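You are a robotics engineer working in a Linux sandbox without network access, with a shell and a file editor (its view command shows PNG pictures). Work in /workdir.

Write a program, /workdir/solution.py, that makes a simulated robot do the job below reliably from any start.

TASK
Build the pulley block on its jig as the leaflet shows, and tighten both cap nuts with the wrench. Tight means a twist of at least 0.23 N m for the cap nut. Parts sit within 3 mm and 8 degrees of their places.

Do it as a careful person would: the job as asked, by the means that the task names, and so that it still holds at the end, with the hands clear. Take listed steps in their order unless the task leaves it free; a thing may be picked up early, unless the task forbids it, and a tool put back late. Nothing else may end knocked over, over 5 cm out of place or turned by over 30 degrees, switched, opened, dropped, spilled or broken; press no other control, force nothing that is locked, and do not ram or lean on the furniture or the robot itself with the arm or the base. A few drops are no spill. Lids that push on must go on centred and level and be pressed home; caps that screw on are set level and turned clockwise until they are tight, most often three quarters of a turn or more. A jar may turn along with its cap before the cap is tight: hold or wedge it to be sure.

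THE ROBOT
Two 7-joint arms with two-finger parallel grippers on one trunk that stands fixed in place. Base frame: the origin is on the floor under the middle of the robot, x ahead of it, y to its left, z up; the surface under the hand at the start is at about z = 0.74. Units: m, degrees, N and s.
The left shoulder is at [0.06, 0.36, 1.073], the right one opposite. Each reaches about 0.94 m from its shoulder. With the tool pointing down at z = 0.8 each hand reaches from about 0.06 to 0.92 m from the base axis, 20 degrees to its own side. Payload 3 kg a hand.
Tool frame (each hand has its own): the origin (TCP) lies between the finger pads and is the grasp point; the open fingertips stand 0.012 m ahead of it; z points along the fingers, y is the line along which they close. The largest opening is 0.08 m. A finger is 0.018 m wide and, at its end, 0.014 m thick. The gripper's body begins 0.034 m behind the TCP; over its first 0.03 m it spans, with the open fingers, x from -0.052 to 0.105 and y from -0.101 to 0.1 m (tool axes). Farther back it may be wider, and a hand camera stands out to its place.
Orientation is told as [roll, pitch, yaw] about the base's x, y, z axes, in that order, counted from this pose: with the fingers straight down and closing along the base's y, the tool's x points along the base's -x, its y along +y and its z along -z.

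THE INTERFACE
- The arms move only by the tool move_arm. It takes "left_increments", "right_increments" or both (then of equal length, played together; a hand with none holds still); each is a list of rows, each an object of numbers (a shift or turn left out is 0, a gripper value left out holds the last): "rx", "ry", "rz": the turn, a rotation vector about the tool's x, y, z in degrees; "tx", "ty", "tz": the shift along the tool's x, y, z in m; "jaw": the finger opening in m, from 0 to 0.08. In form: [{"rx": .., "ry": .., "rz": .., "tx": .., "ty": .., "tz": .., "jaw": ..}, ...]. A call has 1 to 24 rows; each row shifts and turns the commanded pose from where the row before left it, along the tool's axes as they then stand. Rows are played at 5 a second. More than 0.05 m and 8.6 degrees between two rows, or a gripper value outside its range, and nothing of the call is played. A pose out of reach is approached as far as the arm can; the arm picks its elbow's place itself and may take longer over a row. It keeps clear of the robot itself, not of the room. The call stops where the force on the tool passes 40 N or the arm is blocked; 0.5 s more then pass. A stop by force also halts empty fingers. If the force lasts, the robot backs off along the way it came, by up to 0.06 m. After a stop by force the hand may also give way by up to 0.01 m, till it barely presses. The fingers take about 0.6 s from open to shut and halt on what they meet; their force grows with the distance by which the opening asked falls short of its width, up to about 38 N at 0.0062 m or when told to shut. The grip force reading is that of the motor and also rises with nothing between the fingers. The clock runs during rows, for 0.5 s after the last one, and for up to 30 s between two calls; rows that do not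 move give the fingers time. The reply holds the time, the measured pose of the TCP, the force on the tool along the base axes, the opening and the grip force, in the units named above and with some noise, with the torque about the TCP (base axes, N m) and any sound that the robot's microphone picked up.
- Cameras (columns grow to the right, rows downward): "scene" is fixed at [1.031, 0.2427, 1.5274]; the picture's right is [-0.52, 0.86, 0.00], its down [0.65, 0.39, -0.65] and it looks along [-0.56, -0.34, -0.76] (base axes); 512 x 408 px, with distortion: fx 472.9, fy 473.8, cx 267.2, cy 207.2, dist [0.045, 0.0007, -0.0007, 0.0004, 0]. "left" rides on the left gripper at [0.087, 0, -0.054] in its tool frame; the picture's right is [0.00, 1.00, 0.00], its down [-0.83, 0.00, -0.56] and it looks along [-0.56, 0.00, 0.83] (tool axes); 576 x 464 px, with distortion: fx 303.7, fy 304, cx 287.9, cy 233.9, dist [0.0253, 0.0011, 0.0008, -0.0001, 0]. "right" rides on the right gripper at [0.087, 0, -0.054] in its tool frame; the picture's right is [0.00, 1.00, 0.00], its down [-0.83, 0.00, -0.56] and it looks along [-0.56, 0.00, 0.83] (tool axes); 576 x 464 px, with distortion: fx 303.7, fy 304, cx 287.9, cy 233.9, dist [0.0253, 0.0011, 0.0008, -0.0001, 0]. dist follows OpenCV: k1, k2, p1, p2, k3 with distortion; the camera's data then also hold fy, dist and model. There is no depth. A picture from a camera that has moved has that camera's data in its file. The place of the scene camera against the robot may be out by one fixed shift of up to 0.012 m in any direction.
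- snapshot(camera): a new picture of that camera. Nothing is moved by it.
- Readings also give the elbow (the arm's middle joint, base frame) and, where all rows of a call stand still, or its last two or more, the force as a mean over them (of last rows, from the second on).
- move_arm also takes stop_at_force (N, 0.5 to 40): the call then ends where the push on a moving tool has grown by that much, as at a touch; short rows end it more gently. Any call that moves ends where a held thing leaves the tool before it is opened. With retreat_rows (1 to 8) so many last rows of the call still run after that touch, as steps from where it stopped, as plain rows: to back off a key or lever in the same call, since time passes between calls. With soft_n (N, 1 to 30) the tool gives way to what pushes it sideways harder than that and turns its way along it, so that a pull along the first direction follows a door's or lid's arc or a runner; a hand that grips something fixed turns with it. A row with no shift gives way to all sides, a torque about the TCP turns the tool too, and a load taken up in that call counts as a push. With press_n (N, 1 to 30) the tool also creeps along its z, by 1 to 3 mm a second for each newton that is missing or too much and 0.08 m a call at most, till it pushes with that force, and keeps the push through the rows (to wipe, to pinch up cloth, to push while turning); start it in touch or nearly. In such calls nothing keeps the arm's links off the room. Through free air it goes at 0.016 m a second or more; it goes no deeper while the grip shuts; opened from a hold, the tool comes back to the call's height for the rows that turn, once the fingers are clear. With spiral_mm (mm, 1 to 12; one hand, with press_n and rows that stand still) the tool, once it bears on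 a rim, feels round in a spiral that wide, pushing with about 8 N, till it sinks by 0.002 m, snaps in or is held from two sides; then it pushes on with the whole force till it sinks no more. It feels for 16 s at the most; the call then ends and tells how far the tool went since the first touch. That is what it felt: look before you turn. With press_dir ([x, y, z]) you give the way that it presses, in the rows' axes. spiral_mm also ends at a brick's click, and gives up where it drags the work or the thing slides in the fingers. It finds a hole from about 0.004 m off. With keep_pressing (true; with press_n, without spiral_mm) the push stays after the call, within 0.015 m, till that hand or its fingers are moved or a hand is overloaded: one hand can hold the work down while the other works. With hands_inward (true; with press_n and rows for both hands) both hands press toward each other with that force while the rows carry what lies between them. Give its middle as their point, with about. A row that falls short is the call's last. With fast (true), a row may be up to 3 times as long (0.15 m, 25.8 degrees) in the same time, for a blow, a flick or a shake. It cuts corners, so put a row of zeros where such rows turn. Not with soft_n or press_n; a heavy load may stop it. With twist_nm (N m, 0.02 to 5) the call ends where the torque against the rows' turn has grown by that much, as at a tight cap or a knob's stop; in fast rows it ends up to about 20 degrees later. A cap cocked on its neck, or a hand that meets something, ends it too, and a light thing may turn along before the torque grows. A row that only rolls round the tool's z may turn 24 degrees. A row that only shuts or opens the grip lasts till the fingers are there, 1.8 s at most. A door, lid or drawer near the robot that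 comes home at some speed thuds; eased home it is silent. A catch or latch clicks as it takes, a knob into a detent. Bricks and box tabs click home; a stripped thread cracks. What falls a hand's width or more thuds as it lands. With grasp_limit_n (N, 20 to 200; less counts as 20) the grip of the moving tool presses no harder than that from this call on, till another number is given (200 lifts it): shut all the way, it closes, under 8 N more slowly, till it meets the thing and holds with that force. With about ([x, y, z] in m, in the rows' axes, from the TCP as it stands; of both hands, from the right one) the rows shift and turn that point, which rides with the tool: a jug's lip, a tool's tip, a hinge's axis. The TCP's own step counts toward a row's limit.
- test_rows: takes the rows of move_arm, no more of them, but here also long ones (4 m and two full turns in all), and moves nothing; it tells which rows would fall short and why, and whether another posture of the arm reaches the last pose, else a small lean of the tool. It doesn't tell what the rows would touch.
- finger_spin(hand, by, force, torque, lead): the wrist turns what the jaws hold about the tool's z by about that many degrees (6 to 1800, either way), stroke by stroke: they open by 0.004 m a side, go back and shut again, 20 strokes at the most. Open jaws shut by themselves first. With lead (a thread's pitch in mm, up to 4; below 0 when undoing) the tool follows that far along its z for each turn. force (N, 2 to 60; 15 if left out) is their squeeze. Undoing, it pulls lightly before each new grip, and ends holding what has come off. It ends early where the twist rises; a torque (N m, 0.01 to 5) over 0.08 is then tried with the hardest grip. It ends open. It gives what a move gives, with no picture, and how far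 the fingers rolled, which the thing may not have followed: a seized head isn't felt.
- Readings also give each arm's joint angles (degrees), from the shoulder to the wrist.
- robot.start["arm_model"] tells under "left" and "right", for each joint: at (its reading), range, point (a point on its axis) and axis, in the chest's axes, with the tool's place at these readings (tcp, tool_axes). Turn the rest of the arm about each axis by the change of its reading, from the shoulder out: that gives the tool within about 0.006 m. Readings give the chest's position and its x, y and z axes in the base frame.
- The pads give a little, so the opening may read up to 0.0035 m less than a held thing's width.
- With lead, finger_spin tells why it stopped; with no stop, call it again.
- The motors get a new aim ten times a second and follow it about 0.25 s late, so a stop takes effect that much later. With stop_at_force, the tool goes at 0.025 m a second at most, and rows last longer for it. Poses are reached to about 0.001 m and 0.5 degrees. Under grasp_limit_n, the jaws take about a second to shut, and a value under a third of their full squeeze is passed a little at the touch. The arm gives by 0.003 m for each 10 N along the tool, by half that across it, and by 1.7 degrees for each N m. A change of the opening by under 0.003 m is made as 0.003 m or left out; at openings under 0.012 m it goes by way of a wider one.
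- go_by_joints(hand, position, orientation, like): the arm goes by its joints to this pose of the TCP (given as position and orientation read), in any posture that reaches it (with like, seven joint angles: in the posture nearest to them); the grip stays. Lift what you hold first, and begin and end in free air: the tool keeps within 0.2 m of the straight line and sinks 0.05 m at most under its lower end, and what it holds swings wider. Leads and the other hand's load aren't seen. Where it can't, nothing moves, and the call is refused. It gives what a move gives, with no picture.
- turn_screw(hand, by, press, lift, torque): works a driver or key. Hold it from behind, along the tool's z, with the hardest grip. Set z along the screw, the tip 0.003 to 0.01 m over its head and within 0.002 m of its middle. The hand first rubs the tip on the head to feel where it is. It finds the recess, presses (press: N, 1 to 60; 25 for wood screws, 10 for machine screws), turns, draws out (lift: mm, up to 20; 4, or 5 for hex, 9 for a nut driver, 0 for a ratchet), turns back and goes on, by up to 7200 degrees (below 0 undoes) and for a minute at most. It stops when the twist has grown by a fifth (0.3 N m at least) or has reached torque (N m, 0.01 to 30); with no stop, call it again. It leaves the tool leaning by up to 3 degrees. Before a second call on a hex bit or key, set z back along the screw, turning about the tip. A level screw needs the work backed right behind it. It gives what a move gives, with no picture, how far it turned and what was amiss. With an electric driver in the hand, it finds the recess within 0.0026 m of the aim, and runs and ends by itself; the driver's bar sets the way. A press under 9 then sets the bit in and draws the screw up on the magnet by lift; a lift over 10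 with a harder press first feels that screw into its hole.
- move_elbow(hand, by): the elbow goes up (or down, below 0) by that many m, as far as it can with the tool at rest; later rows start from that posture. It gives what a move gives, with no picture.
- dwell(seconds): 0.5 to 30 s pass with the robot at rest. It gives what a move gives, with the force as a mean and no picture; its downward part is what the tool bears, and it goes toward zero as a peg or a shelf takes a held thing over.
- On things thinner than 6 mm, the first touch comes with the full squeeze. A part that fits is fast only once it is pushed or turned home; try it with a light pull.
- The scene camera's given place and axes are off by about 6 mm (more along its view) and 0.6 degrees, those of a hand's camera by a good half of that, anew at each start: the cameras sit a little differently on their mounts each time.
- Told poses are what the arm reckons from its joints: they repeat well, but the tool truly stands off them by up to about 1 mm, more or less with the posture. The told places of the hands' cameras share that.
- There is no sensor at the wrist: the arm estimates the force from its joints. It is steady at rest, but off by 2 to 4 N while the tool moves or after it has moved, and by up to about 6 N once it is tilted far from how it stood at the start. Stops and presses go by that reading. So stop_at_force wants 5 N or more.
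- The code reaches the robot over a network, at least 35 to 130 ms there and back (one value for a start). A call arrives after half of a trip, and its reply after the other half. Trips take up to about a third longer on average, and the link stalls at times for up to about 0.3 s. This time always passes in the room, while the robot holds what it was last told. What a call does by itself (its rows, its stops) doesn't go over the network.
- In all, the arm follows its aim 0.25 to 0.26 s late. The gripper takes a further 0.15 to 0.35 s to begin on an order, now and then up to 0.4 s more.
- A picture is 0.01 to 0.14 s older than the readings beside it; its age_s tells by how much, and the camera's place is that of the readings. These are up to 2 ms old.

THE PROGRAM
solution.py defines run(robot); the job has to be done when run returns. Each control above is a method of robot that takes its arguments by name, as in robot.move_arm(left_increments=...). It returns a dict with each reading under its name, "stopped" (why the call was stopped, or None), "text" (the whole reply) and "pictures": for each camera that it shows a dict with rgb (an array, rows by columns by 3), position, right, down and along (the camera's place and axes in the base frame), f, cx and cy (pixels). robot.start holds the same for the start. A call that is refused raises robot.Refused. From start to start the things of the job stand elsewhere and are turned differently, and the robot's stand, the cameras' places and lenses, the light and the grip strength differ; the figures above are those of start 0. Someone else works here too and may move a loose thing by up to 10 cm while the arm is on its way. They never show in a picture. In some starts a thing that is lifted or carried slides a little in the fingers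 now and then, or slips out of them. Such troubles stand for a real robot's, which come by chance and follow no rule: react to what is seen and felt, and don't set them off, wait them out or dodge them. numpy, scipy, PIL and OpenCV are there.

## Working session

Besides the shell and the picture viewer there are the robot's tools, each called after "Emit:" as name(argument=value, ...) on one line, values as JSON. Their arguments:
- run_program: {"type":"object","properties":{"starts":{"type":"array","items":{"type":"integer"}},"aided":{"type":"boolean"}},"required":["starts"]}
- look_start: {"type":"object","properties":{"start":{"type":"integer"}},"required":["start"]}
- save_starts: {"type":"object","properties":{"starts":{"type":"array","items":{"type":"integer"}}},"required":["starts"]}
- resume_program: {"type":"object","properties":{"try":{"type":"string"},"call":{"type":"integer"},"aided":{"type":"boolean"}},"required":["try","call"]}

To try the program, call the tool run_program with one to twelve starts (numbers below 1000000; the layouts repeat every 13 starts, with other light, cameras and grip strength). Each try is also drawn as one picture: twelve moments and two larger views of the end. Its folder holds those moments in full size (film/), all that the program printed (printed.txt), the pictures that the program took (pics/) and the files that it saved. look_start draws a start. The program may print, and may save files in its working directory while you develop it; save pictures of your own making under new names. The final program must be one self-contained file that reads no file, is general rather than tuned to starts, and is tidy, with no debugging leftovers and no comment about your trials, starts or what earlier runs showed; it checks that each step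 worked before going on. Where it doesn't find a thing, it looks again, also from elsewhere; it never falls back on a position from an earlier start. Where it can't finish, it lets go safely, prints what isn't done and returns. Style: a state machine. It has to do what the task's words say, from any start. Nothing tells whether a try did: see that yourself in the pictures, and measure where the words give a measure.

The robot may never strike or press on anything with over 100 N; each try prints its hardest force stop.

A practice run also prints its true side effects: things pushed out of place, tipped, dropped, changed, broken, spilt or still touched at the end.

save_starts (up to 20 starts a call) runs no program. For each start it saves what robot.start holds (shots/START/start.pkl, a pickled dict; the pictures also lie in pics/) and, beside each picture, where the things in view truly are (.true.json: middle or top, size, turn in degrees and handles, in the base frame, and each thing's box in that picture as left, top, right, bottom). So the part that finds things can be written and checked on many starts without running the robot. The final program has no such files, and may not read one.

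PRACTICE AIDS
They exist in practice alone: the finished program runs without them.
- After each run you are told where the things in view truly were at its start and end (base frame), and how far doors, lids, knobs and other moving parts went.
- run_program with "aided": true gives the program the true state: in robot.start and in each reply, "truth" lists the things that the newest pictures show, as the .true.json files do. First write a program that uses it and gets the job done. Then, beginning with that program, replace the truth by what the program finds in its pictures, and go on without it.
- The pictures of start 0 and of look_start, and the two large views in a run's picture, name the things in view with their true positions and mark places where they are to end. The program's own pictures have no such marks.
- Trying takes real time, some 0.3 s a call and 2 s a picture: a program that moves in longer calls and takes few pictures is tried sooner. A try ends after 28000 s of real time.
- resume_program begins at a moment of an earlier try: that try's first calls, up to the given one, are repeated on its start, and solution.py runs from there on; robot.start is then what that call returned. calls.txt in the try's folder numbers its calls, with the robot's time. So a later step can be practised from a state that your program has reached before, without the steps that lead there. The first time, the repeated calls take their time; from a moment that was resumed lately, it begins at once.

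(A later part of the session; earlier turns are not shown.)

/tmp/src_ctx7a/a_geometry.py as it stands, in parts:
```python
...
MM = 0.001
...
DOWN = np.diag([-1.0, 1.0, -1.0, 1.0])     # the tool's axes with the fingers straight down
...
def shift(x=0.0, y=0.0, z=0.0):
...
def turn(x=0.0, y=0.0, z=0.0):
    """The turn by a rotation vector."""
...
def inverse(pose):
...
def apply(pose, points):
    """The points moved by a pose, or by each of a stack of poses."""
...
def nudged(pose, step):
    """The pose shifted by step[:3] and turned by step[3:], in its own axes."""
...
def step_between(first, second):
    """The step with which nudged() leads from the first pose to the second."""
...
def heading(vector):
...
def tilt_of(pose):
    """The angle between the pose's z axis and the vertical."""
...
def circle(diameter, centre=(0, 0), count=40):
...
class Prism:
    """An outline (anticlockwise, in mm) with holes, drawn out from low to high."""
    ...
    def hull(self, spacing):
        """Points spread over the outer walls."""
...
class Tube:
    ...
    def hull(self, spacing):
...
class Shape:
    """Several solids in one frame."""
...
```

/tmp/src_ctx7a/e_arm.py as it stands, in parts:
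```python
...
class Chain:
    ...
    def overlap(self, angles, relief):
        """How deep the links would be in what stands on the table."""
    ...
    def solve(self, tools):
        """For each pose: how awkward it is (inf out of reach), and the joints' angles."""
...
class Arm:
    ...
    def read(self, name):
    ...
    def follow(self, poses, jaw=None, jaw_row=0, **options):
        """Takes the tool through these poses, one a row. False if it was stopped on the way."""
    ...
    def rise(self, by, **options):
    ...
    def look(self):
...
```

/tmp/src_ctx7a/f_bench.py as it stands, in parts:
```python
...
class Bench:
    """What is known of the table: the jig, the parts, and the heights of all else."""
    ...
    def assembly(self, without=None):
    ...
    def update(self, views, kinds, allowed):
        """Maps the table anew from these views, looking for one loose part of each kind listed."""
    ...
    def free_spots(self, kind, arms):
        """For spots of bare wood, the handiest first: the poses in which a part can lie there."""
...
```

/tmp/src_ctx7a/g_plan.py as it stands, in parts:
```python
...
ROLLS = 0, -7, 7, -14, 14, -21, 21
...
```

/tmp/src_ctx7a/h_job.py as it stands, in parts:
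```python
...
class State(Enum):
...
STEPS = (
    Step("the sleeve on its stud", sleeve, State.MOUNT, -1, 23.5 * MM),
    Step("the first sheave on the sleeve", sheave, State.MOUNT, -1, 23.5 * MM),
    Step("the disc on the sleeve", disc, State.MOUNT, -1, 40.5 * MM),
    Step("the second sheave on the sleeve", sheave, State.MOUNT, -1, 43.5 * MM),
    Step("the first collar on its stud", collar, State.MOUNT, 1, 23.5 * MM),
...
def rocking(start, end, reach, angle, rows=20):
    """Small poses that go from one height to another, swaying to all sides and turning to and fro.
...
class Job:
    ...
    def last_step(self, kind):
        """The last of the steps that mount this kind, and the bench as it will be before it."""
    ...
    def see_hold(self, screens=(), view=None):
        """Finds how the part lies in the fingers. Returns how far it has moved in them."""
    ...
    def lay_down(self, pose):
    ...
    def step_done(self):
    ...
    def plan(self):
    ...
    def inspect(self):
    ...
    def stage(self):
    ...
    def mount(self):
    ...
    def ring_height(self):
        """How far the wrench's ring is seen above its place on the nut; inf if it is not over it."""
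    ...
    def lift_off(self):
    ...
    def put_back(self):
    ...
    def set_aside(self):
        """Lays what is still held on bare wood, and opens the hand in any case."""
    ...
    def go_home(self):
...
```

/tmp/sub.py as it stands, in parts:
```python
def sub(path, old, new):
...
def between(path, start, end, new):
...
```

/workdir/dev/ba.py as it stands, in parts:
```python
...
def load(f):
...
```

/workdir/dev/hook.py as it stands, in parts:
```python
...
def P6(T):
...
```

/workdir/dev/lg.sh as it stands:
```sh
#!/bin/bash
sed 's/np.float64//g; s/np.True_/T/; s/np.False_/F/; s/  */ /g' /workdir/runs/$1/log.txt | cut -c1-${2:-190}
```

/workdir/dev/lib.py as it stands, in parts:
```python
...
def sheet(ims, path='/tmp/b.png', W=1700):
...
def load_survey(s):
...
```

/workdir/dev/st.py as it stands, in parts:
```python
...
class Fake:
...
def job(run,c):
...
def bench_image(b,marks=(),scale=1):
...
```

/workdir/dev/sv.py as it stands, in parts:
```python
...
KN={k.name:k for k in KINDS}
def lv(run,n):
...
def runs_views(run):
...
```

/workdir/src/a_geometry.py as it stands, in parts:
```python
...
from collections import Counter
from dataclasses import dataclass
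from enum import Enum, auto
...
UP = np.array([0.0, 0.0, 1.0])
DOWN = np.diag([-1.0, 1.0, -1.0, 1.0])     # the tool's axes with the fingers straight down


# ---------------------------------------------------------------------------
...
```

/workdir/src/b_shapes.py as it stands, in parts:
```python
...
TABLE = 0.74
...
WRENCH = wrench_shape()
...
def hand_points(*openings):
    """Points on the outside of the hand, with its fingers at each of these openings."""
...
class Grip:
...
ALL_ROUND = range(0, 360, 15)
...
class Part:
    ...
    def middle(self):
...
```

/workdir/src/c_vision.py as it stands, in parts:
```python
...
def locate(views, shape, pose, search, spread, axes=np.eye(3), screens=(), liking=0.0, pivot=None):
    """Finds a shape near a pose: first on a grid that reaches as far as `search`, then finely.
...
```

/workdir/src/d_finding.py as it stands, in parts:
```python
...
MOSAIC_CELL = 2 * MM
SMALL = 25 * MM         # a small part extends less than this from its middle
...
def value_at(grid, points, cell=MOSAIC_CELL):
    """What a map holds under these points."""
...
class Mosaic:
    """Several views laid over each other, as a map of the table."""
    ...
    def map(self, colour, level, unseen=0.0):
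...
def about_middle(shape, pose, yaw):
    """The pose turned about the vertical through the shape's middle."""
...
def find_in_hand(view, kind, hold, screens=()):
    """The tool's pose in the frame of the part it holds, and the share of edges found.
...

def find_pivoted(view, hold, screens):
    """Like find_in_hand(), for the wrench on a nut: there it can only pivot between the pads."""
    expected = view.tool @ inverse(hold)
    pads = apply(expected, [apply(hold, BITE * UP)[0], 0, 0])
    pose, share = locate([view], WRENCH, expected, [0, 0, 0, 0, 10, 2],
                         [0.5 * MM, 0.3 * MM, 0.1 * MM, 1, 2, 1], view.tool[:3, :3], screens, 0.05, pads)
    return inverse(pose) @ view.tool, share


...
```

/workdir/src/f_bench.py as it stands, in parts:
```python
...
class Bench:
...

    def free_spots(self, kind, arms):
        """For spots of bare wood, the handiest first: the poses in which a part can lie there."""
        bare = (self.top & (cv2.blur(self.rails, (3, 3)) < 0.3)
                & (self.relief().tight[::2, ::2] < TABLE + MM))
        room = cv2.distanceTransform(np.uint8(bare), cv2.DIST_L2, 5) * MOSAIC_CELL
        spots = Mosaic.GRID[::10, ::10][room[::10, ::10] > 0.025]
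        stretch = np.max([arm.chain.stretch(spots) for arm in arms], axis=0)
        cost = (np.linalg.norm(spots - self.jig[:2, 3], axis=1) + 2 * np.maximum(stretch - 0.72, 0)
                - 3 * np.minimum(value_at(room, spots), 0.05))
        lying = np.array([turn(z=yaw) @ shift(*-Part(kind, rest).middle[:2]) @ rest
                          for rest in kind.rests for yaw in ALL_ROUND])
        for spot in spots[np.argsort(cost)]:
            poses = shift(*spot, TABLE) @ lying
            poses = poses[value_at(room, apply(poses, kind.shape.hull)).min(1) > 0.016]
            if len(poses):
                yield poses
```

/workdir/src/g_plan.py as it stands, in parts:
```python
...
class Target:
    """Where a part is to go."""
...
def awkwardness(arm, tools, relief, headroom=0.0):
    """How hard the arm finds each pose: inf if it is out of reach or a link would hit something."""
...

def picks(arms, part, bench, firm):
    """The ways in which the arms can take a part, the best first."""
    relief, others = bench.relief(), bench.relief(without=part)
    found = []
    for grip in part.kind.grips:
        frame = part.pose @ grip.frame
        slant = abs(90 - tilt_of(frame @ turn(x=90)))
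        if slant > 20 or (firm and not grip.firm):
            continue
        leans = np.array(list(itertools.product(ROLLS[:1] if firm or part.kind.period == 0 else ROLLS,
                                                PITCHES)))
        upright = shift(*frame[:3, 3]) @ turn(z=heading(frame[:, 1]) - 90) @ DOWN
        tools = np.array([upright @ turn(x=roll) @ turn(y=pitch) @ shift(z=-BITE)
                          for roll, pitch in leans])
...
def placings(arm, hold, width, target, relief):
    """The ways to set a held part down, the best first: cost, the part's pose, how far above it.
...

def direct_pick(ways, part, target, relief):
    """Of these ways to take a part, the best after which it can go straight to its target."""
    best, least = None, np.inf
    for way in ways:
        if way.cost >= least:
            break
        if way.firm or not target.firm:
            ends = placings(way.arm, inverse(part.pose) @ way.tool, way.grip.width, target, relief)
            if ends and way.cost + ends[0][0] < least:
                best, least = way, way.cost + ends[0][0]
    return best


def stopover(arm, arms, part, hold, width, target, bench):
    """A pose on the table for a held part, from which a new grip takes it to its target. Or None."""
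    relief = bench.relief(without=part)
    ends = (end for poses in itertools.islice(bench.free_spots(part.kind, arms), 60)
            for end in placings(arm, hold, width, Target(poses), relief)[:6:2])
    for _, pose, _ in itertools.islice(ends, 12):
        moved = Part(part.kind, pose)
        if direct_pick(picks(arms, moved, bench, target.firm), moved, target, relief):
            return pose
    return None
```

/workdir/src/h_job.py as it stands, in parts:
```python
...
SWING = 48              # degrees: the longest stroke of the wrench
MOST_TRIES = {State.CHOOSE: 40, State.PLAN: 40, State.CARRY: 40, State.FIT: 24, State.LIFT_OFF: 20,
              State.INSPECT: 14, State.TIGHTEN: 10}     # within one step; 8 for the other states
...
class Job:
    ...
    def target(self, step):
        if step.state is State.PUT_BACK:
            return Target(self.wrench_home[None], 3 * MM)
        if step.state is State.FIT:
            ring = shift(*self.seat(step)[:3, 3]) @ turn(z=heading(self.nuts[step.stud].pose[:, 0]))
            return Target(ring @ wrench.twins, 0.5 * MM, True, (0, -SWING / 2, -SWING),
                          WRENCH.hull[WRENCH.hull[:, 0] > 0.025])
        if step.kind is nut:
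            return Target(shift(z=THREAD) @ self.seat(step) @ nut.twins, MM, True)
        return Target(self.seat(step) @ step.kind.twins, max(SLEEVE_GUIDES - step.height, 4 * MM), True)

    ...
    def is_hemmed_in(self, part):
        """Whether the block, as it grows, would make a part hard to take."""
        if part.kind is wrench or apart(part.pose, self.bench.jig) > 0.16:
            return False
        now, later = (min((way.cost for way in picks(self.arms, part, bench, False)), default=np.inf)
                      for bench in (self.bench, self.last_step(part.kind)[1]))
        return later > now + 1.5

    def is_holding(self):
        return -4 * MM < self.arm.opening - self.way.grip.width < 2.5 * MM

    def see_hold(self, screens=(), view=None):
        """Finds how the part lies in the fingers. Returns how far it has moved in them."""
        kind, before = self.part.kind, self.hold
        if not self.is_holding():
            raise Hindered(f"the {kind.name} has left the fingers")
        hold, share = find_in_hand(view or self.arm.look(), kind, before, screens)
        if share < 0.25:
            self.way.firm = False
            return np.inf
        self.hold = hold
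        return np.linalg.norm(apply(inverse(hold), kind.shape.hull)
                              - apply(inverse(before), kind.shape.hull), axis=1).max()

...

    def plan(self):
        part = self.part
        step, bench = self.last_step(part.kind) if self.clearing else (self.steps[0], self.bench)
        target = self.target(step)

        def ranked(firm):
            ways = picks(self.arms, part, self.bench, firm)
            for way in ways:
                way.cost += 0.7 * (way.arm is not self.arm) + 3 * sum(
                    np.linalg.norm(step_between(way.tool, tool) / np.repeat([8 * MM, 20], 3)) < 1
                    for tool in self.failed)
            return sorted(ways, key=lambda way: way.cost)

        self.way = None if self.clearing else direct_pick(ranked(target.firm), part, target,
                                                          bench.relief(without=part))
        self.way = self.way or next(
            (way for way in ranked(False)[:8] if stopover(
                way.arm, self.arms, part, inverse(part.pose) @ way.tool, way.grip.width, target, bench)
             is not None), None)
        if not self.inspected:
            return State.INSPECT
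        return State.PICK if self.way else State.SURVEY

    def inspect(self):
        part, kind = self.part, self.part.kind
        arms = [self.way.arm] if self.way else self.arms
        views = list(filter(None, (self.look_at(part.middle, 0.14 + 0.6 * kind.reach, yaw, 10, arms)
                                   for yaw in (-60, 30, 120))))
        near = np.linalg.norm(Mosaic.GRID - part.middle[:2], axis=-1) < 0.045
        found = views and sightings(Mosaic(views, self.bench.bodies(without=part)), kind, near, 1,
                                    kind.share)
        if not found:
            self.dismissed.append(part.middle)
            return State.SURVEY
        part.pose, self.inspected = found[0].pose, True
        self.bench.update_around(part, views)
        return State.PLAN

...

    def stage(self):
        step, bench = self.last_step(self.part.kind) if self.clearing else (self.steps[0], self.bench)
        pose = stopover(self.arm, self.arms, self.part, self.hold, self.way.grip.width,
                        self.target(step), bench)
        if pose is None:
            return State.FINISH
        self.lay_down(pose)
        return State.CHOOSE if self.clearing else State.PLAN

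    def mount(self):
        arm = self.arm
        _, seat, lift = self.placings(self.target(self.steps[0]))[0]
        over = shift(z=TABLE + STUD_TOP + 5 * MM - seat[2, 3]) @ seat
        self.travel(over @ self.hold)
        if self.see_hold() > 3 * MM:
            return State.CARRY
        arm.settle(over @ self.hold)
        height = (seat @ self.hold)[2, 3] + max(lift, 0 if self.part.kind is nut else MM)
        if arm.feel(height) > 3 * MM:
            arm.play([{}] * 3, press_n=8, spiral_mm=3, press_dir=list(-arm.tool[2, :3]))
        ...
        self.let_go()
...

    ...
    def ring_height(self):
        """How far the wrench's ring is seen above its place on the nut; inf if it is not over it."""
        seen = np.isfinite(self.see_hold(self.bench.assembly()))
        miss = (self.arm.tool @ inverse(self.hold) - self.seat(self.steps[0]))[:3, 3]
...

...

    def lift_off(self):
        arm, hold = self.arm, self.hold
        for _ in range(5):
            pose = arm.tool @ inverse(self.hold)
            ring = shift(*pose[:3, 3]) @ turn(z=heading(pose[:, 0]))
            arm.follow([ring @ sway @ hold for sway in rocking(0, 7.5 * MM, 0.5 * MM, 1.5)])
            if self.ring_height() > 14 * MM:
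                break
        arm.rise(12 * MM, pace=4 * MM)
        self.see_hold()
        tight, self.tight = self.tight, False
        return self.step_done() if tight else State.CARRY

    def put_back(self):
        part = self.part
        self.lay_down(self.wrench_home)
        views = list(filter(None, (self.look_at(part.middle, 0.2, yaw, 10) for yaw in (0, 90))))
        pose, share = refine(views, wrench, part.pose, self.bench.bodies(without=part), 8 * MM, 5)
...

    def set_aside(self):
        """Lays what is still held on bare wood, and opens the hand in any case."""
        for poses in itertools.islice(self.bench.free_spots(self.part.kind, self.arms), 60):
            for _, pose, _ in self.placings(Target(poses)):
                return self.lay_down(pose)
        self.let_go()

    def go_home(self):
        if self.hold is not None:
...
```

```bash
cd /workdir; cat > /tmp/e.py <<'E'
exec(open('/tmp/sub.py').read())
sub('a','''DOWN = np.diag([-1.0, 1.0, -1.0, 1.0])     # the tool's axes with the fingers straight down
''','''DOWN = np.diag([-1.0, 1.0, -1.0, 1.0])     # the tool's axes with the fingers straight down
CHANCE = np.random.default_rng(0)
''')
between('f','    def free_spots(self, kind, arms):',None,'''    def free_poses(self, kind, arms):
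        """Some of the poses in which a part can lie on bare wood, mostly on handy spots."""
        bare = (self.top & (cv2.blur(self.rails, (3, 3)) < 0.3)
                & (self.relief().tight[::2, ::2] < TABLE + MM))
        room = cv2.distanceTransform(np.uint8(bare), cv2.DIST_L2, 5) * MOSAIC_CELL
        spots = Mosaic.GRID[::10, ::10][room[::10, ::10] > 0.025]
        stretch = np.max([arm.chain.stretch(spots) for arm in arms], axis=0)
        costs = (np.linalg.norm(spots - self.jig[:2, 3], axis=1) + 2 * np.maximum(stretch - 0.72, 0)
                 - 5 * np.minimum(value_at(room, spots), 0.06))
        lying = np.array([turn(z=yaw) @ shift(*-Part(kind, rest).middle[:2]) @ rest
                          for rest in kind.rests for yaw in ALL_ROUND])
        poses = np.array([shift(*spot, TABLE) @ lying for spot in spots]).reshape(-1, 4, 4)
        poses = poses[np.argsort(costs.repeat(len(lying)) + CHANCE.uniform(0, 0.3, len(poses)))]
        outlines = apply(np.float32(poses), np.float32(kind.shape.hull[::5]))
        return poses[value_at(room, outlines).min(1) > 0.016][:500]
''')
sub('g','''def picks(arms, part, bench, firm):''','''def loose_grips(part):
    """Grips from all sides for a small part, which then turns as the fingers shut on it."""
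    for yaw in ALL_ROUND if part.kind.reach < SMALL else ():
        frame = inverse(part.pose) @ shift(*part.middle) @ turn(z=yaw)
        width = np.ptp(apply(inverse(frame), part.kind.shape.hull)[:, 1])
        yield Grip(frame, width, 3.5, False, width - 8 * MM)


def picks(arms, part, bench, firm):''')
sub('g','    for grip in part.kind.grips:\n','    for grip in (*part.kind.grips, *loose_grips(part)):\n')
between('g','def direct_pick(',None,'''def direct_pick(ways, part, target, relief):
    """Of these ways to take a part, the best after which it can go straight to its target.

    Its cost then includes that of setting the part down. None if there is no such way.
    """
    best = None
    for way in ways:
        if best and way.cost >= best.cost:
            break
        if way.firm or not target.firm:
            ends = placings(way.arm, inverse(part.pose) @ way.tool, way.grip.width, target, relief)
            if ends and (best is None or way.cost + ends[0][0] < best.cost):
                best = replace(way, cost=way.cost + ends[0][0])
    return best


def stopover(ends, arms, part, target, bench):
    """Of these ways to lay a part down, the pose from which a new grip best takes it to its target."""
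    relief = bench.relief(without=part)
    best, least = ends[0][1], np.inf
    for count, (cost, pose, _) in enumerate(sorted(ends, key=lambda end: end[0] + CHANCE.uniform(0, 4))):
        moved = Part(part.kind, pose)
        way = direct_pick(picks(arms, moved, bench, target.firm), moved, target, relief)
        if way and cost + way.cost < least:
            best, least = pose, cost + way.cost
        if least < 1.5 + count / 6 or count > 60:
            break
    return best
''')
sub('a','from dataclasses import dataclass','from dataclasses import dataclass, replace')
sub('h','        return later > now + 1.5','        return later > now + 1')
sub('h','        return -4 * MM < self.arm.opening - self.way.grip.width < 2.5 * MM','        return -self.way.grip.give < self.arm.opening - self.way.grip.width < 2.5 * MM')
sub('h','''    def see_hold(self, screens=(), view=None):''','''    def see_hold(self, screens=(), view=None, finder=find_in_hand):''')
sub('h','find_in_hand(view or self.arm.look(), kind, before, screens)','finder(view or self.arm.look(), kind, before, screens)')
sub('d','def find_pivoted(view, hold, screens):','def find_pivoted(view, kind, hold, screens):')
sub('d','locate([view], WRENCH, expected, [0, 0, 0, 0, 10, 2],','locate([view], kind.shape, expected, [0, 0, 0, 0, 10, 2],')
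sub('h','np.isfinite(self.see_hold(self.bench.assembly()))','np.isfinite(self.see_hold(self.bench.assembly(), finder=find_pivoted))')
between('h','    def plan(self):','    def inspect(self):','''    def plan(self):
        part, target = self.part, self.target(self.steps[0])

        def ranked(firm):
            ways = picks(self.arms, part, self.bench, firm)
            for way in ways:
                way.cost += 0.7 * (way.arm is not self.arm) + 3 * sum(
                    np.linalg.norm(step_between(way.tool, tool) / np.repeat([8 * MM, 20], 3)) < 1
                    for tool in self.failed)
            return sorted(ways, key=lambda way: way.cost)

        direct = not self.clearing and direct_pick(ranked(target.firm), part, target,
                                                   self.bench.relief(without=part))
        self.way = direct or next(iter(ranked(False)), None)
        if not self.inspected:
            return State.INSPECT
        return State.PICK if self.way else State.SURVEY

''')
between('h','    def stage(self):','    def mount(self):','''    def stage(self):
        step, bench = self.last_step(self.part.kind) if self.clearing else (self.steps[0], self.bench)
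        ends = self.placings(Target(bench.free_poses(self.part.kind, self.arms)))
        if not ends:
            return State.STAGE
        self.lay_down(stopover(ends, self.arms, self.part, self.target(step), bench))
        return State.CHOOSE if self.clearing else State.PLAN

''')
between('h','    def lift_off(self):','    def put_back(self):','''    def lift_off(self):
        arm = self.arm
        pose = arm.tool @ inverse(self.hold)
        ring = shift(*pose[:3, 3]) @ turn(z=heading(pose[:, 0]))
        arm.follow([ring @ sway @ self.hold for sway in rocking(0, 6 * MM, 0.5 * MM, 1.5)])
        if self.ring_height() < 15 * MM:
            return State.LIFT_OFF
        arm.rise(12 * MM, pace=4 * MM)
        self.see_hold()
        tight, self.tight = self.tight, False
        return self.step_done() if tight else State.CARRY

''')
sub('h','State.LIFT_OFF: 20,','State.LIFT_OFF: 40,')
sub('h','''            return Target(self.wrench_home[None], 3 * MM)''','''            return Target(np.array([self.wrench_home @ turn(x=roll) for roll in ROLLS]), 3 * MM)''')
sub('h','''        self.lay_down(self.wrench_home)
''','''        self.lay_down(self.placings(self.target(self.steps[0]))[0][1])
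        part.pose = self.wrench_home
''')
between('h','    def set_aside(self):','    def go_home(self):','''    def set_aside(self):
        """Lays what is still held on bare wood."""
        for _, pose, _ in self.placings(Target(self.bench.free_poses(self.part.kind, self.arms)))[:1]:
            self.lay_down(pose)

''')
E
python /tmp/e.py; cat > dev/mkbench.py <<'E'
exec(open('/workdir/dev/st.py').read())
for s in map(int,sys.argv[1:]):
    run=[r for r in ('023_start%d'%s,'021_start%d'%s,'015_start%d'%s) if glob.glob('/workdir/runs/'+r)][0]
    c=int(sorted(glob.glob('/workdir/runs/%s/c*.pkl'%run))[0][-8:-4]); j=job(run,c)
    ns=[n for n,tag,p,h in runs_views(run) if tag=='survey']; ns=[n for n in ns if n<ns[0]+8]
    V=[lv(run,n) for n in ns]
    allowed=np.min([arm.chain.stretch(Mosaic.GRID) for arm in j.arms],axis=0)<0.97
    j.bench.update(V,[step.kind for step in j.steps if step.state is State.MOUNT]+[wrench],allowed)
    b=j.bench; pickle.dump(dict(run=run,c=c,leaflet=b.leaflet,top=b.top,ground=b.ground,light=b.rails,parts=[(p.kind.name,p.pose) for p in b.loose]),open('/tmp/bench%d.pkl'%s,'wb'))
    print(s,run,len(b.loose),[P6(p.pose) for p in b.loose if p.kind is wrench],flush=True)
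E
(python dev/mkbench.py 0 1 2 3 4 5 > /tmp/o1 2>&1 & python dev/mkbench.py 6 7 8 9 10 11 12 > /tmp/o2 2>&1; wait; cat /tmp/o1 /tmp/o2)
```

```text
0 023_start0 11 ['(477.9 -189.9 15.0 y-179.9 t0.5)']
1 015_start1 11 ['(477.7 -190.1 15.3 y179.9 t0.5)']
2 021_start2 11 ['(477.5 -91.0 15.4 y179.7 t0.3)']
3 021_start3 11 ['(427.7 -41.9 15.9 y179.5 t0.5)']
4 023_start4 11 ['(839.9 -271.7 15.3 y-90.9 t1.3)']
5 023_start5 11 ['(477.3 -189.5 15.1 y-180.0 t0.4)']
Traceback (most recent call last):
  File "/workdir/dev/mkbench.py", line 4, in <module>
    c=int(sorted(glob.glob('/workdir/runs/%s/c*.pkl'%run))[0][-8:-4]); j=job(run,c)
          ~~~~~~~~~~~~~~~~~~~~~~~~~~~~~~~~~~~~~~~~~~~~~~~~^^^
IndexError: list index out of range
```

```bash
cd /workdir; ls runs/021_start{6,7,9,10,11}/ | grep -v "^v" | tr '\n' ' '; bash dev/lg.sh 021_start6 200 | head -8; cat > dev/mkbench.py <<'E'
exec(open('/workdir/dev/st.py').read())
for s in map(int,sys.argv[1:]):
    run=[r for r in ('023_start%d'%s,'021_start%d'%s,'015_start%d'%s) if glob.glob('/workdir/runs/'+r+'/c*.pkl')]
    if run:
        run=run[0]; c=int(sorted(glob.glob('/workdir/runs/%s/c*.pkl'%run))[0][-8:-4]); j=job(run,c)
        ns=[n for n,tag,p,h in runs_views(run) if tag=='survey']; V=[lv(run,n) for n in ns if n<ns[0]+8]
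    else:
        V,st=load_survey(s); V=[v for v in V if v.tag=='survey'][:8]; j=Job(Fake(s)); j.bench=Bench(st['jig'],st['leaflet'])
    allowed=np.min([arm.chain.stretch(Mosaic.GRID) for arm in j.arms],axis=0)<0.97
    j.bench.update(V,[step.kind for step in j.steps if step.state is State.MOUNT]+[wrench],allowed)
    b=j.bench; pickle.dump(dict(jig=b.jig,leaflet=b.leaflet,top=b.top,ground=b.ground,light=b.rails,parts=[(p.kind.name,p.pose) for p in b.loose]),open('/workdir/dev/bench%d.pkl'%s,'wb'))
    print(s,run,len(b.loose),P6(b.jig),[P6(p.pose) for p in b.loose if p.kind is wrench],flush=True)
E
(python dev/mkbench.py 0 1 2 3 4 5 > /tmp/o1 2>&1 & python dev/mkbench.py 6 7 8 9 10 11 12 > /tmp/o2 2>&1; wait; cat /tmp/o1 /tmp/o2)
```

```text
runs/021_start10/: c0044.pkl c0076.pkl c0108.pkl c0142.pkl c0179.pkl c0209.pkl log.txt pics printed.txt solution.py  runs/021_start11/: c0041.pkl c0071.pkl c0101.pkl c0133.pkl c0160.pkl c0183.pkl c0216.pkl log.txt pics printed.txt solution.py  runs/021_start6/: calls.txt film film.png log.txt pics printed.txt solution.py  runs/021_start7/: c0041.pkl c0074.pkl c0106.pkl c0134.pkl c0170.pkl c0196.pkl c0229.pkl c0263.pkl c0280.pkl c0296.pkl c0312.pkl c0329.pkl c0345.pkl c0361.pkl c0378.pkl c0394.pkl calls.txt film film.png log.txt pics printed.txt solution.py  runs/021_start9/: c0040.pkl c0062.pkl c0079.pkl c0095.pkl c0111.pkl c0128.pkl log.txt pics printed.txt solution.py PREPARE call 0 t0 v0
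0 023_start0 11 (640.1 -130.4 0.0 y-180.0 t0.0) ['(477.9 -189.9 15.0 y-179.9 t0.5)']
1 015_start1 11 (640.2 -130.3 0.0 y-180.0 t0.0) ['(477.7 -190.1 15.3 y179.9 t0.5)']
2 021_start2 11 (640.0 -30.4 0.0 y179.9 t0.0) ['(477.5 -91.0 15.4 y179.7 t0.3)']
3 021_start3 11 (590.0 18.3 0.0 y179.8 t0.0) ['(427.7 -41.9 15.9 y179.5 t0.5)']
4 023_start4 11 (780.4 -109.9 0.0 y-90.0 t0.0) ['(839.9 -271.7 15.3 y-90.9 t1.3)']
5 023_start5 11 (639.7 -129.2 0.0 y-180.0 t0.0) ['(477.3 -189.5 15.1 y-180.0 t0.4)']
6 [] 11 (590.6 19.2 0.0 y-180.0 t0.0) ['(428.2 -40.5 15.9 y179.7 t0.5)']
7 021_start7 11 (639.9 -79.8 0.0 y179.9 t0.0) ['(477.3 -140.3 15.2 y179.9 t0.5)']
8 023_start8 11 (639.4 -129.4 0.0 y179.9 t0.0) ['(477.1 -189.9 15.1 y179.9 t0.5)']
9 021_start9 11 (640.5 -130.3 0.0 y-180.0 t0.0) ['(477.9 -189.6 15.6 y179.8 t0.6)']
10 021_start10 11 (739.9 19.9 0.0 y-179.8 t0.0) ['(578.4 -39.9 15.0 y-180.0 t0.5)']
11 021_start11 11 (780.7 -110.9 0.0 y-89.9 t0.0) ['(840.0 -272.6 15.2 y-90.9 t0.7)']
12 021_start12 11 (590.0 20.0 0.0 y-180.0 t0.0) ['(431.2 -40.2 14.4 y179.4 t3.3)']
```

```bash
cd /workdir; cat runs/021_start6/printed.txt | tail -5; tail -3 runs/021_start6/calls.txt | cut -c1-200; cat > dev/dry.py <<'E'
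exec(open('/workdir/dev/st.py').read())
R=np.random.default_rng(1)
def fresh(s):
    d=pickle.load(open('/workdir/dev/bench%d.pkl'%s,'rb')); j=Dry(Fake(s))
    b=j.bench=Bench(d['jig'],d['leaflet']); b.top,b.ground,b.rails=d['top'],d['ground'],d['light']; b.loose=[Part(KN[n],p) for n,p in d['parts']]
    j.surveys=1; j.out=[]; j.arm=j.arms[0]; return j
def jitter(pose,mm,deg): return shift(*R.normal(0,mm*MM,2))@about_middle(Shape(Prism(circle(1),0,1)),pose,R.normal(0,deg))
class Dry(Job):
    def inspect(s): s.inspected=True; s.part.pose=jitter(s.part.pose,0.5,0.5); return State.PLAN
    def survey(s): s.out.append('SURVEY!'); return State.CHOOSE
    def pick(s):
        s.arm=s.way.arm; s.hold=nudged(inverse(s.part.pose)@s.way.tool,R.normal(0,1,6)*[4e-4,2e-4,4e-4,.3,.3,.3]); s.bench.loose.remove(s.part)
        if s.part.kind is wrench and s.wrench_home is None: s.wrench_home=s.part.pose
        s.out.append('%s %s%.0f c%.1f'%(s.part.kind.name[-4:],s.arm.side[0],180-tilt_of(s.way.tool),s.way.cost)); return State.CARRY
    def lay_down(s,pose):
        s.out.append('LAY(%d,%d,y%d,t%d)'%(*pose[:2,3]*1e3,heading(pose[:,0]),tilt_of(pose))); s.hold=None; s.part.pose=jitter(pose,1,2); s.inspected=False; s.bench.loose.append(s.part)
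    def mount(s):
        c,seat,lift=s.placings(s.target(s.steps[0]))[0]; s.part.pose=seat; s.hold=None; s.bench.mounted.append(s.part)
        if s.part.kind is nut: s.part.pose=s.seat(s.steps[0])@turn(z=R.uniform(0,60)); s.nuts[s.steps[0].stud]=s.part
        s.out.append('|'); return s.step_done()
    def fit(s):
        c,ring,lift=s.placings(s.target(s.steps[0]))[0]; s.out.append('fit c%.1f |'%c); return s.step_done()
    def put_back(s):
        c,p,lift=s.placings(s.target(s.steps[0]))[0]; s.out.append('back t%.0f +%.0f'%(tilt_of(p),lift*1e3)); s.hold=None; return s.step_done()
    def finish(s): s.out.append('LEFT %d'%len(s.steps) if s.steps else 'OK')
if sys.argv[0].endswith('dry.py'):
    for n in map(int,sys.argv[1:]):
        t=time.time(); j=fresh(n); j.run(State.CHOOSE); print(n,' '.join(j.out),'%.0fs'%(time.time()-t),flush=True)
E
(python dev/dry.py 0 1 2 3 4 5 > /tmp/o1 2>&1 & python dev/dry.py 6 7 8 9 10 11 12 > /tmp/o2 2>&1; wait; cat /tmp/o1 /tmp/o2)
```

```text
12 27.7 s snapshot
13 31.0 s move_arm
14 31.1 s snapshot
0 eeve l0 c0.4 | eave r0 c2.1 | disc r0 c0.9 | eave r0 c0.3 | llar r0 c3.0 | hook r0 c1.4 | llar r0 c0.6 | late r0 c0.5 |  nut r45 c6.5 |  nut r45 c6.0 | ench l23 c3.6 LAY(680,67,y-149,t0) ench l0 c0.0 fit c0.0 | LAY(573,85,y-45,t0) ench r0 c0.8 fit c0.0 | back t20 +0 OK 12s
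1 eeve r30 c4.3 | eave r0 c2.4 | disc r15 c2.1 | eave r0 c0.2 | llar r22 c4.7 | hook r0 c1.6 | llar r0 c1.4 | late r0 c0.6 |  nut r30 c5.7 |  nut l45 c6.8 | ench l0 c1.0 fit c0.0 | LAY(313,25,y-45,t0) ench r0 c1.4 fit c0.0 | back t1 +0 OK 9s
2 eeve l22 c2.5 | eave l0 c1.5 | disc l0 c0.1 | eave r22 c3.4 | llar l0 c3.1 | hook r0 c2.3 | llar l0 c1.1 | late r0 c1.2 |  nut r30 c6.2 |  nut r45 c5.6 | ench r0 c0.9 fit c0.0 | fit c0.0 | back t0 +0 OK 15s
3 llar l0 c0.8 LAY(680,-59,y0,t0) eeve l0 c0.0 | eave l0 c1.4 | disc l15 c2.2 | eave l0 c0.4 | llar l0 c1.8 | hook l0 c1.5 | llar l0 c0.7 | late r0 c4.6 |  nut r0 c2.0 LAY(325,69,y-30,t90)  nut l45 c6.2 | SURVEY! SURVEY! SURVEY! SURVEY! SURVEY! SURVEY! SURVEY! SURVEY! LEFT 4 28s
4 eeve r0 c0.7 | eave r0 c1.8 | disc r0 c0.2 | eave r0 c0.2 | llar r0 c1.7 | hook r0 c1.3 | llar r0 c0.4 | late r0 c0.5 |  nut l8 c6.0 LAY(610,-19,y-90,t90)  nut l45 c5.5 |  nut l0 c2.6 LAY(650,0,y-90,t90)  nut l45 c5.6 | ench r30 c3.0 LAY(716,-450,y75,t0) ench r0 c0.0 LAY(673,-314,y-45,t0) ench r0 c0.4 LAY(609,-404,y14,t0) ench r0 c0.3 LAY(586,-420,y0,t0) ench r0 c0.5 LAY(790,-443,y165,t0) ench r0 c0.4 LAY(693,-441,y59,t0) ench r0 c0.1 LAY(680,-413,y90,t0) ench r0 c0.7 LAY(589,-396,y-14,t0) LEFT 3 213s
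5 llar l0 c1.7 LAY(619,-19,y165,t0) eeve l0 c0.0 | eave r0 c2.1 | disc r0 c0.9 | eave l0 c0.7 | llar l0 c1.7 | hook l0 c1.8 | llar r8 c2.5 | late r0 c3.4 |  nut r45 c6.0 |  nut r30 c5.8 | ench l0 c1.7 fit c0.1 | LAY(450,-55,y-165,t0) ench r0 c1.4 fit c0.0 | back t0 +0 OK 18s
6 eeve l0 c0.0 | eave l0 c1.5 | disc l15 c3.0 | eave l0 c0.3 | llar l0 c3.1 | hook r0 c1.9 | llar r0 c0.9 | late r0 c0.4 |  nut l10 c4.7 LAY(549,177,y105,t90)  nut l45 c5.5 |  nut l0 c2.7 LAY(554,150,y149,t90)  nut l45 c5.6 | SURVEY! SURVEY! ench l7 c2.5 LAY(813,160,y180,t0) ench l0 c0.0 fit c0.0 | fit c0.0 | back t13 +0 OK 25s
7 eeve r30 c4.2 | eave r0 c1.5 | disc r8 c1.3 | eave l0 c1.0 | SURVEY! SURVEY! SURVEY! SURVEY! SURVEY! llar l0 c5.3 | hook l0 c1.1 | llar l0 c0.3 | late r0 c1.1 |  nut r45 c7.1 |  nut r0 c0.3 | ench r7 c2.7 LAY(578,126,y-30,t0) ench r0 c0.1 fit c0.0 | fit c0.0 | back t14 +0 OK 16s
8  nut l30 c4.3 LAY(629,62,y75,t90) eeve l0 c0.1 | eave l0 c1.5 | disc l0 c0.3 | eave r22 c3.4 | llar r0 c2.5 | hook r0 c1.4 | llar r8 c1.5 | late r0 c0.5 |  nut r30 c5.8 |  nut l0 c2.8 LAY(667,67,y-45,t90)  nut l45 c5.5 | SURVEY! SURVEY! SURVEY! SURVEY! SURVEY! SURVEY! SURVEY! SURVEY! LEFT 3 30s
9 eeve r0 c0.7 | eave r0 c1.7 | disc r8 c1.7 | eave r8 c1.1 | llar r8 c2.9 | hook r0 c1.4 | llar l8 c2.9 | late l0 c0.6 |  nut l45 c5.7 |  nut l45 c5.8 | ench l0 c0.8 fit c0.0 | LAY(713,20,y180,t0) ench r0 c0.9 fit c0.0 | back t1 +0 OK 16s
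10 eeve l0 c0.1 | eave l0 c1.6 | disc l15 c2.2 | eave l0 c0.1 | llar l0 c3.0 | hook l0 c1.1 | llar l8 c2.4 | late l0 c1.1 |  nut l38 c5.4 LAY(457,70,y14,t90)  nut l45 c5.5 |  nut l8 c1.8 LAY(477,70,y14,t90)  nut l45 c5.5 | ench l0 c0.9 fit c0.1 | LAY(550,36,y165,t0) ench l15 c2.1 LAY(759,132,y29,t0) ench l15 c2.1 LAY(689,223,y-14,t0) ench l15 c2.1 fit c1.3 | back t0 +0 OK 34s
11 eeve r0 c0.7 | eave r0 c1.6 | disc r0 c0.6 | eave r0 c0.0 | llar r0 c2.3 | hook r0 c1.5 | llar r8 c2.0 | late r0 c0.4 |  nut r38 c5.7 |  nut r45 c5.7 | ench r0 c1.4 fit c0.1 | fit c0.1 | back t6 +0 OK 15s
12 eeve l0 c0.0 | eave l0 c1.6 | disc r0 c1.8 | eave l0 c0.8 | llar l0 c2.1 | hook l0 c1.9 | llar l22 c5.4 | late l30 c6.4 |  nut l0 c0.6 |  nut l45 c5.8 | ench l7 c1.9 LAY(652,220,y-59,t0) ench l0 c0.4 fit c0.0 | fit c0.0 | back t8 +0 OK 14s
```

```bash
cd /workdir; cat > /tmp/t.py <<'E'
exec(open('/workdir/dev/dry.py').read())
ims=[]
for s in (0,4,10,3):
    j=fresh(s); b=j.bench; w=[p for p in b.loose if p.kind is wrench][0]
    b.mounted=[Part(st.kind,j.seat(st)) for st in STEPS[:10]]; ims.append(bench_image(b,scale=0.36)); b.loose=[]; rel=b.relief()
    hold=shift(.072)@turn(z=180)@DOWN@shift(z=-0.003); load=WRENCH.hull[WRENCH.hull[:,0]>0.025]
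    pts=np.vstack([hand_points(.0175,.0265),apply(inverse(hold),load)])
    print('layout',s,P6(b.jig))
    for st in STEPS[10:12]:
        yaws=np.arange(-180,180,10); tools=np.array([shift(*j.seat(st)[:3,3])@turn(z=y)@hold for y in yaws])
        lift=rel.lift(tools,pts)
        for arm in j.arms:
            c,ang=arm.chain.solve(tools); c2=arm.chain.solve(shift(z=.07)@tools)[0]; ov=arm.chain.overlap(ang,rel); aw=awkwardness(arm,tools,rel,0.07)
            print(st.stud,arm.side[0],''.join('#' if l>0.0005 else 'R' if not np.isfinite(a+a2) else 'O' if o>0 else 'C' if not np.isfinite(x) else '.' for l,a,a2,o,x in zip(lift,c,c2,ov,aw)))
sheet(ims)
E
python /tmp/t.py
```

```text
layout 0 (640.1 -130.4 0.0 y-180.0 t0.0)
1 l .....########.##########............
1 r .....########.##########RRRRR.......
-1 l #############RRRRRRRRR.........#####
-1 r #############..........RRRRR...#####
layout 4 (780.4 -109.9 0.0 y-90.0 t0.0)
1 l RRRRRRRRRRRRRR###################RRR
1 r ..............###################...
-1 l ...R###################RRRR.........
-1 r ....###################RRRRR........
layout 10 (739.9 19.9 0.0 y-179.8 t0.0)
1 l ......##################............
1 r ......##################RRRRR.......
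-1 l ############RRRRRRRRRRRR.......#####
-1 r ############RRRRRRRRRRRRRRRRRRR#####
layout 3 (590.0 18.3 0.0 y179.8 t0.0)
1 l ......#################.............
1 r ......#################.RRRRRR......
-1 l ###########RR..................#####
-1 r ###########.............RRRRRR.#####
```

View /tmp/b.png

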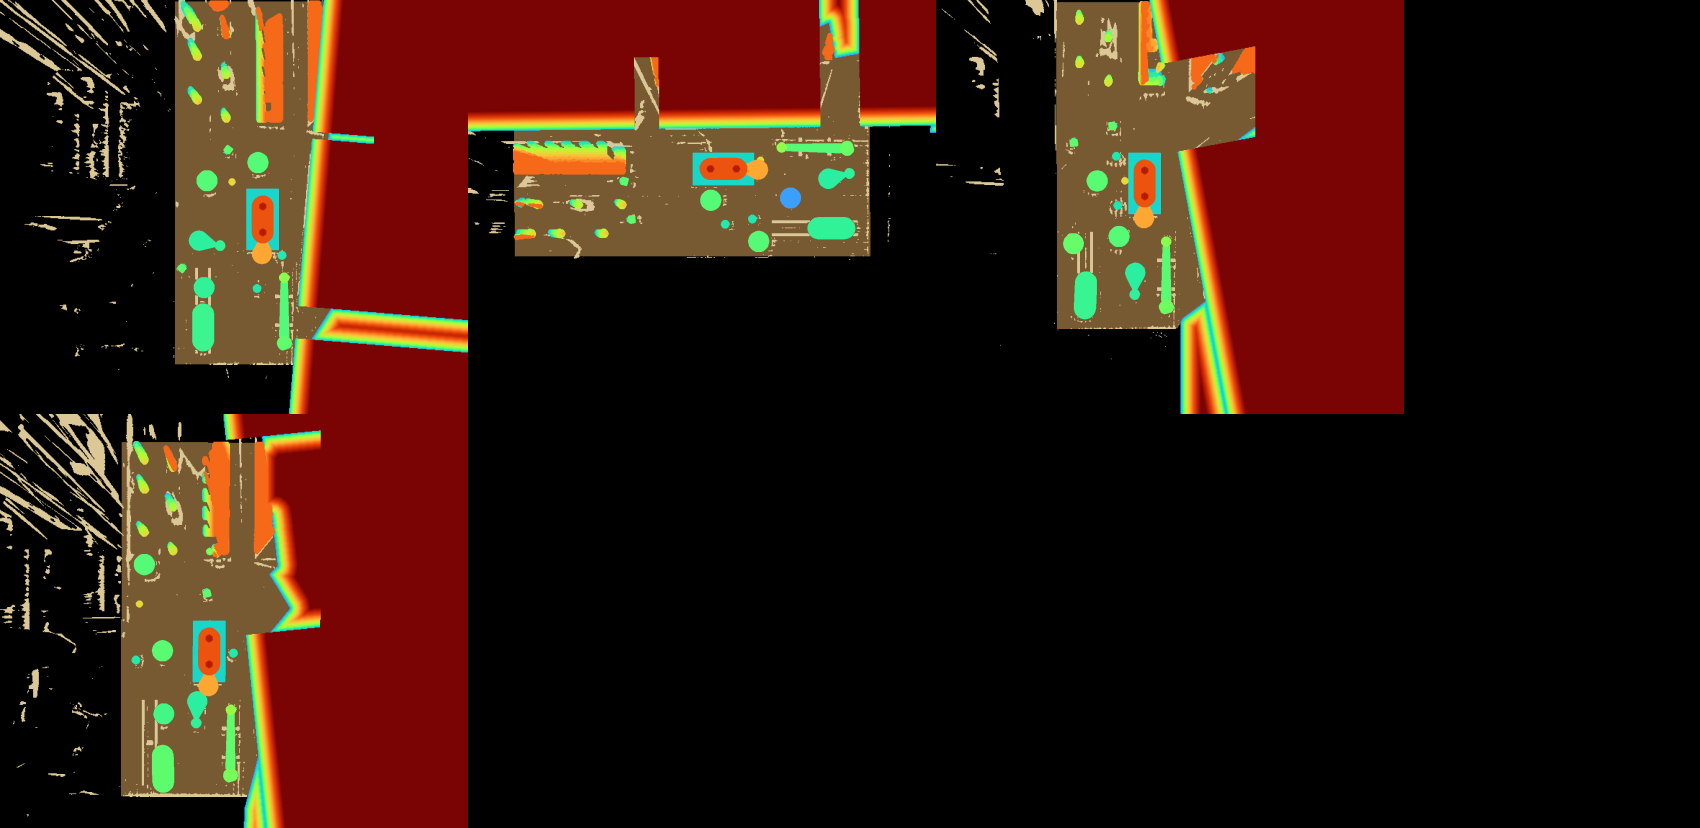

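```bash
cd /workdir; sed -i 's/hold=shift(.072)@turn(z=180)@DOWN/hold=shift(.072)@DOWN/; s/for s in (0,4,10,3)/for s in (0,2,3,4,7,8,10,11,12)/' /tmp/t.py; python /tmp/t.py
```

```text
layout 0 (640.1 -130.4 0.0 y-180.0 t0.0)
1 l .....########.##########..RRRRR.....
1 r ....R########.##########............
-1 l #############RRRRRRRRR....RRRRR#####
-1 r #############..................#####
layout 2 (640.0 -30.4 0.0 y179.9 t0.0)
1 l ......##################..RRRRR.....
1 r .....R##################............
-1 l #####.######...............RRRR#####
-1 r #####R######...................#####
layout 3 (590.0 18.3 0.0 y179.8 t0.0)
1 l ......#################....RRRR.....
1 r ......#################.............
-1 l ###########................RRRR#####
-1 r ###########....................#####
layout 4 (780.4 -109.9 0.0 y-90.0 t0.0)
1 l RRRRRRRRRRRRRR###################RRR
1 r ....RRRRR.....###################...
-1 l ...R###################RRRRRRRRR....
-1 r ....###################RRRR.........
layout 7 (639.9 -79.8 0.0 y179.9 t0.0)
1 l .....##################...RRRRR.....
1 r .....##################.............
-1 l ###########RRRRRRRRR......RRRRR.####
-1 r ###########.....................####
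layout 8 (639.4 -129.4 0.0 y179.9 t0.0)
1 l .....###################..RRRRR.....
1 r ....R###################............
-1 l ############RRRRRRRRRR....RRRRR#####
-1 r ############...................#####
layout 10 (739.9 19.9 0.0 y-179.8 t0.0)
1 l ......##################...RRRRR....
1 r .....R##################R...........
-1 l ############RRRRRRRRRRRR...RRRR#####
-1 r ############RRRRRRRRRRRRRRRRRRR#####
layout 11 (780.7 -110.9 0.0 y-89.9 t0.0)
1 l RRRRRRRRRRRRRR###################RRR
1 r ....RRRRR.....###################...
-1 l ...RR##################RRRRRRRRR....
-1 r ....R##################RRRR.........
layout 12 (590.0 20.0 0.0 y-180.0 t0.0)
1 l ......##################...RRRR.....
1 r ......##################............
-1 l #############..............RRRR#####
-1 r #############..................#####
```

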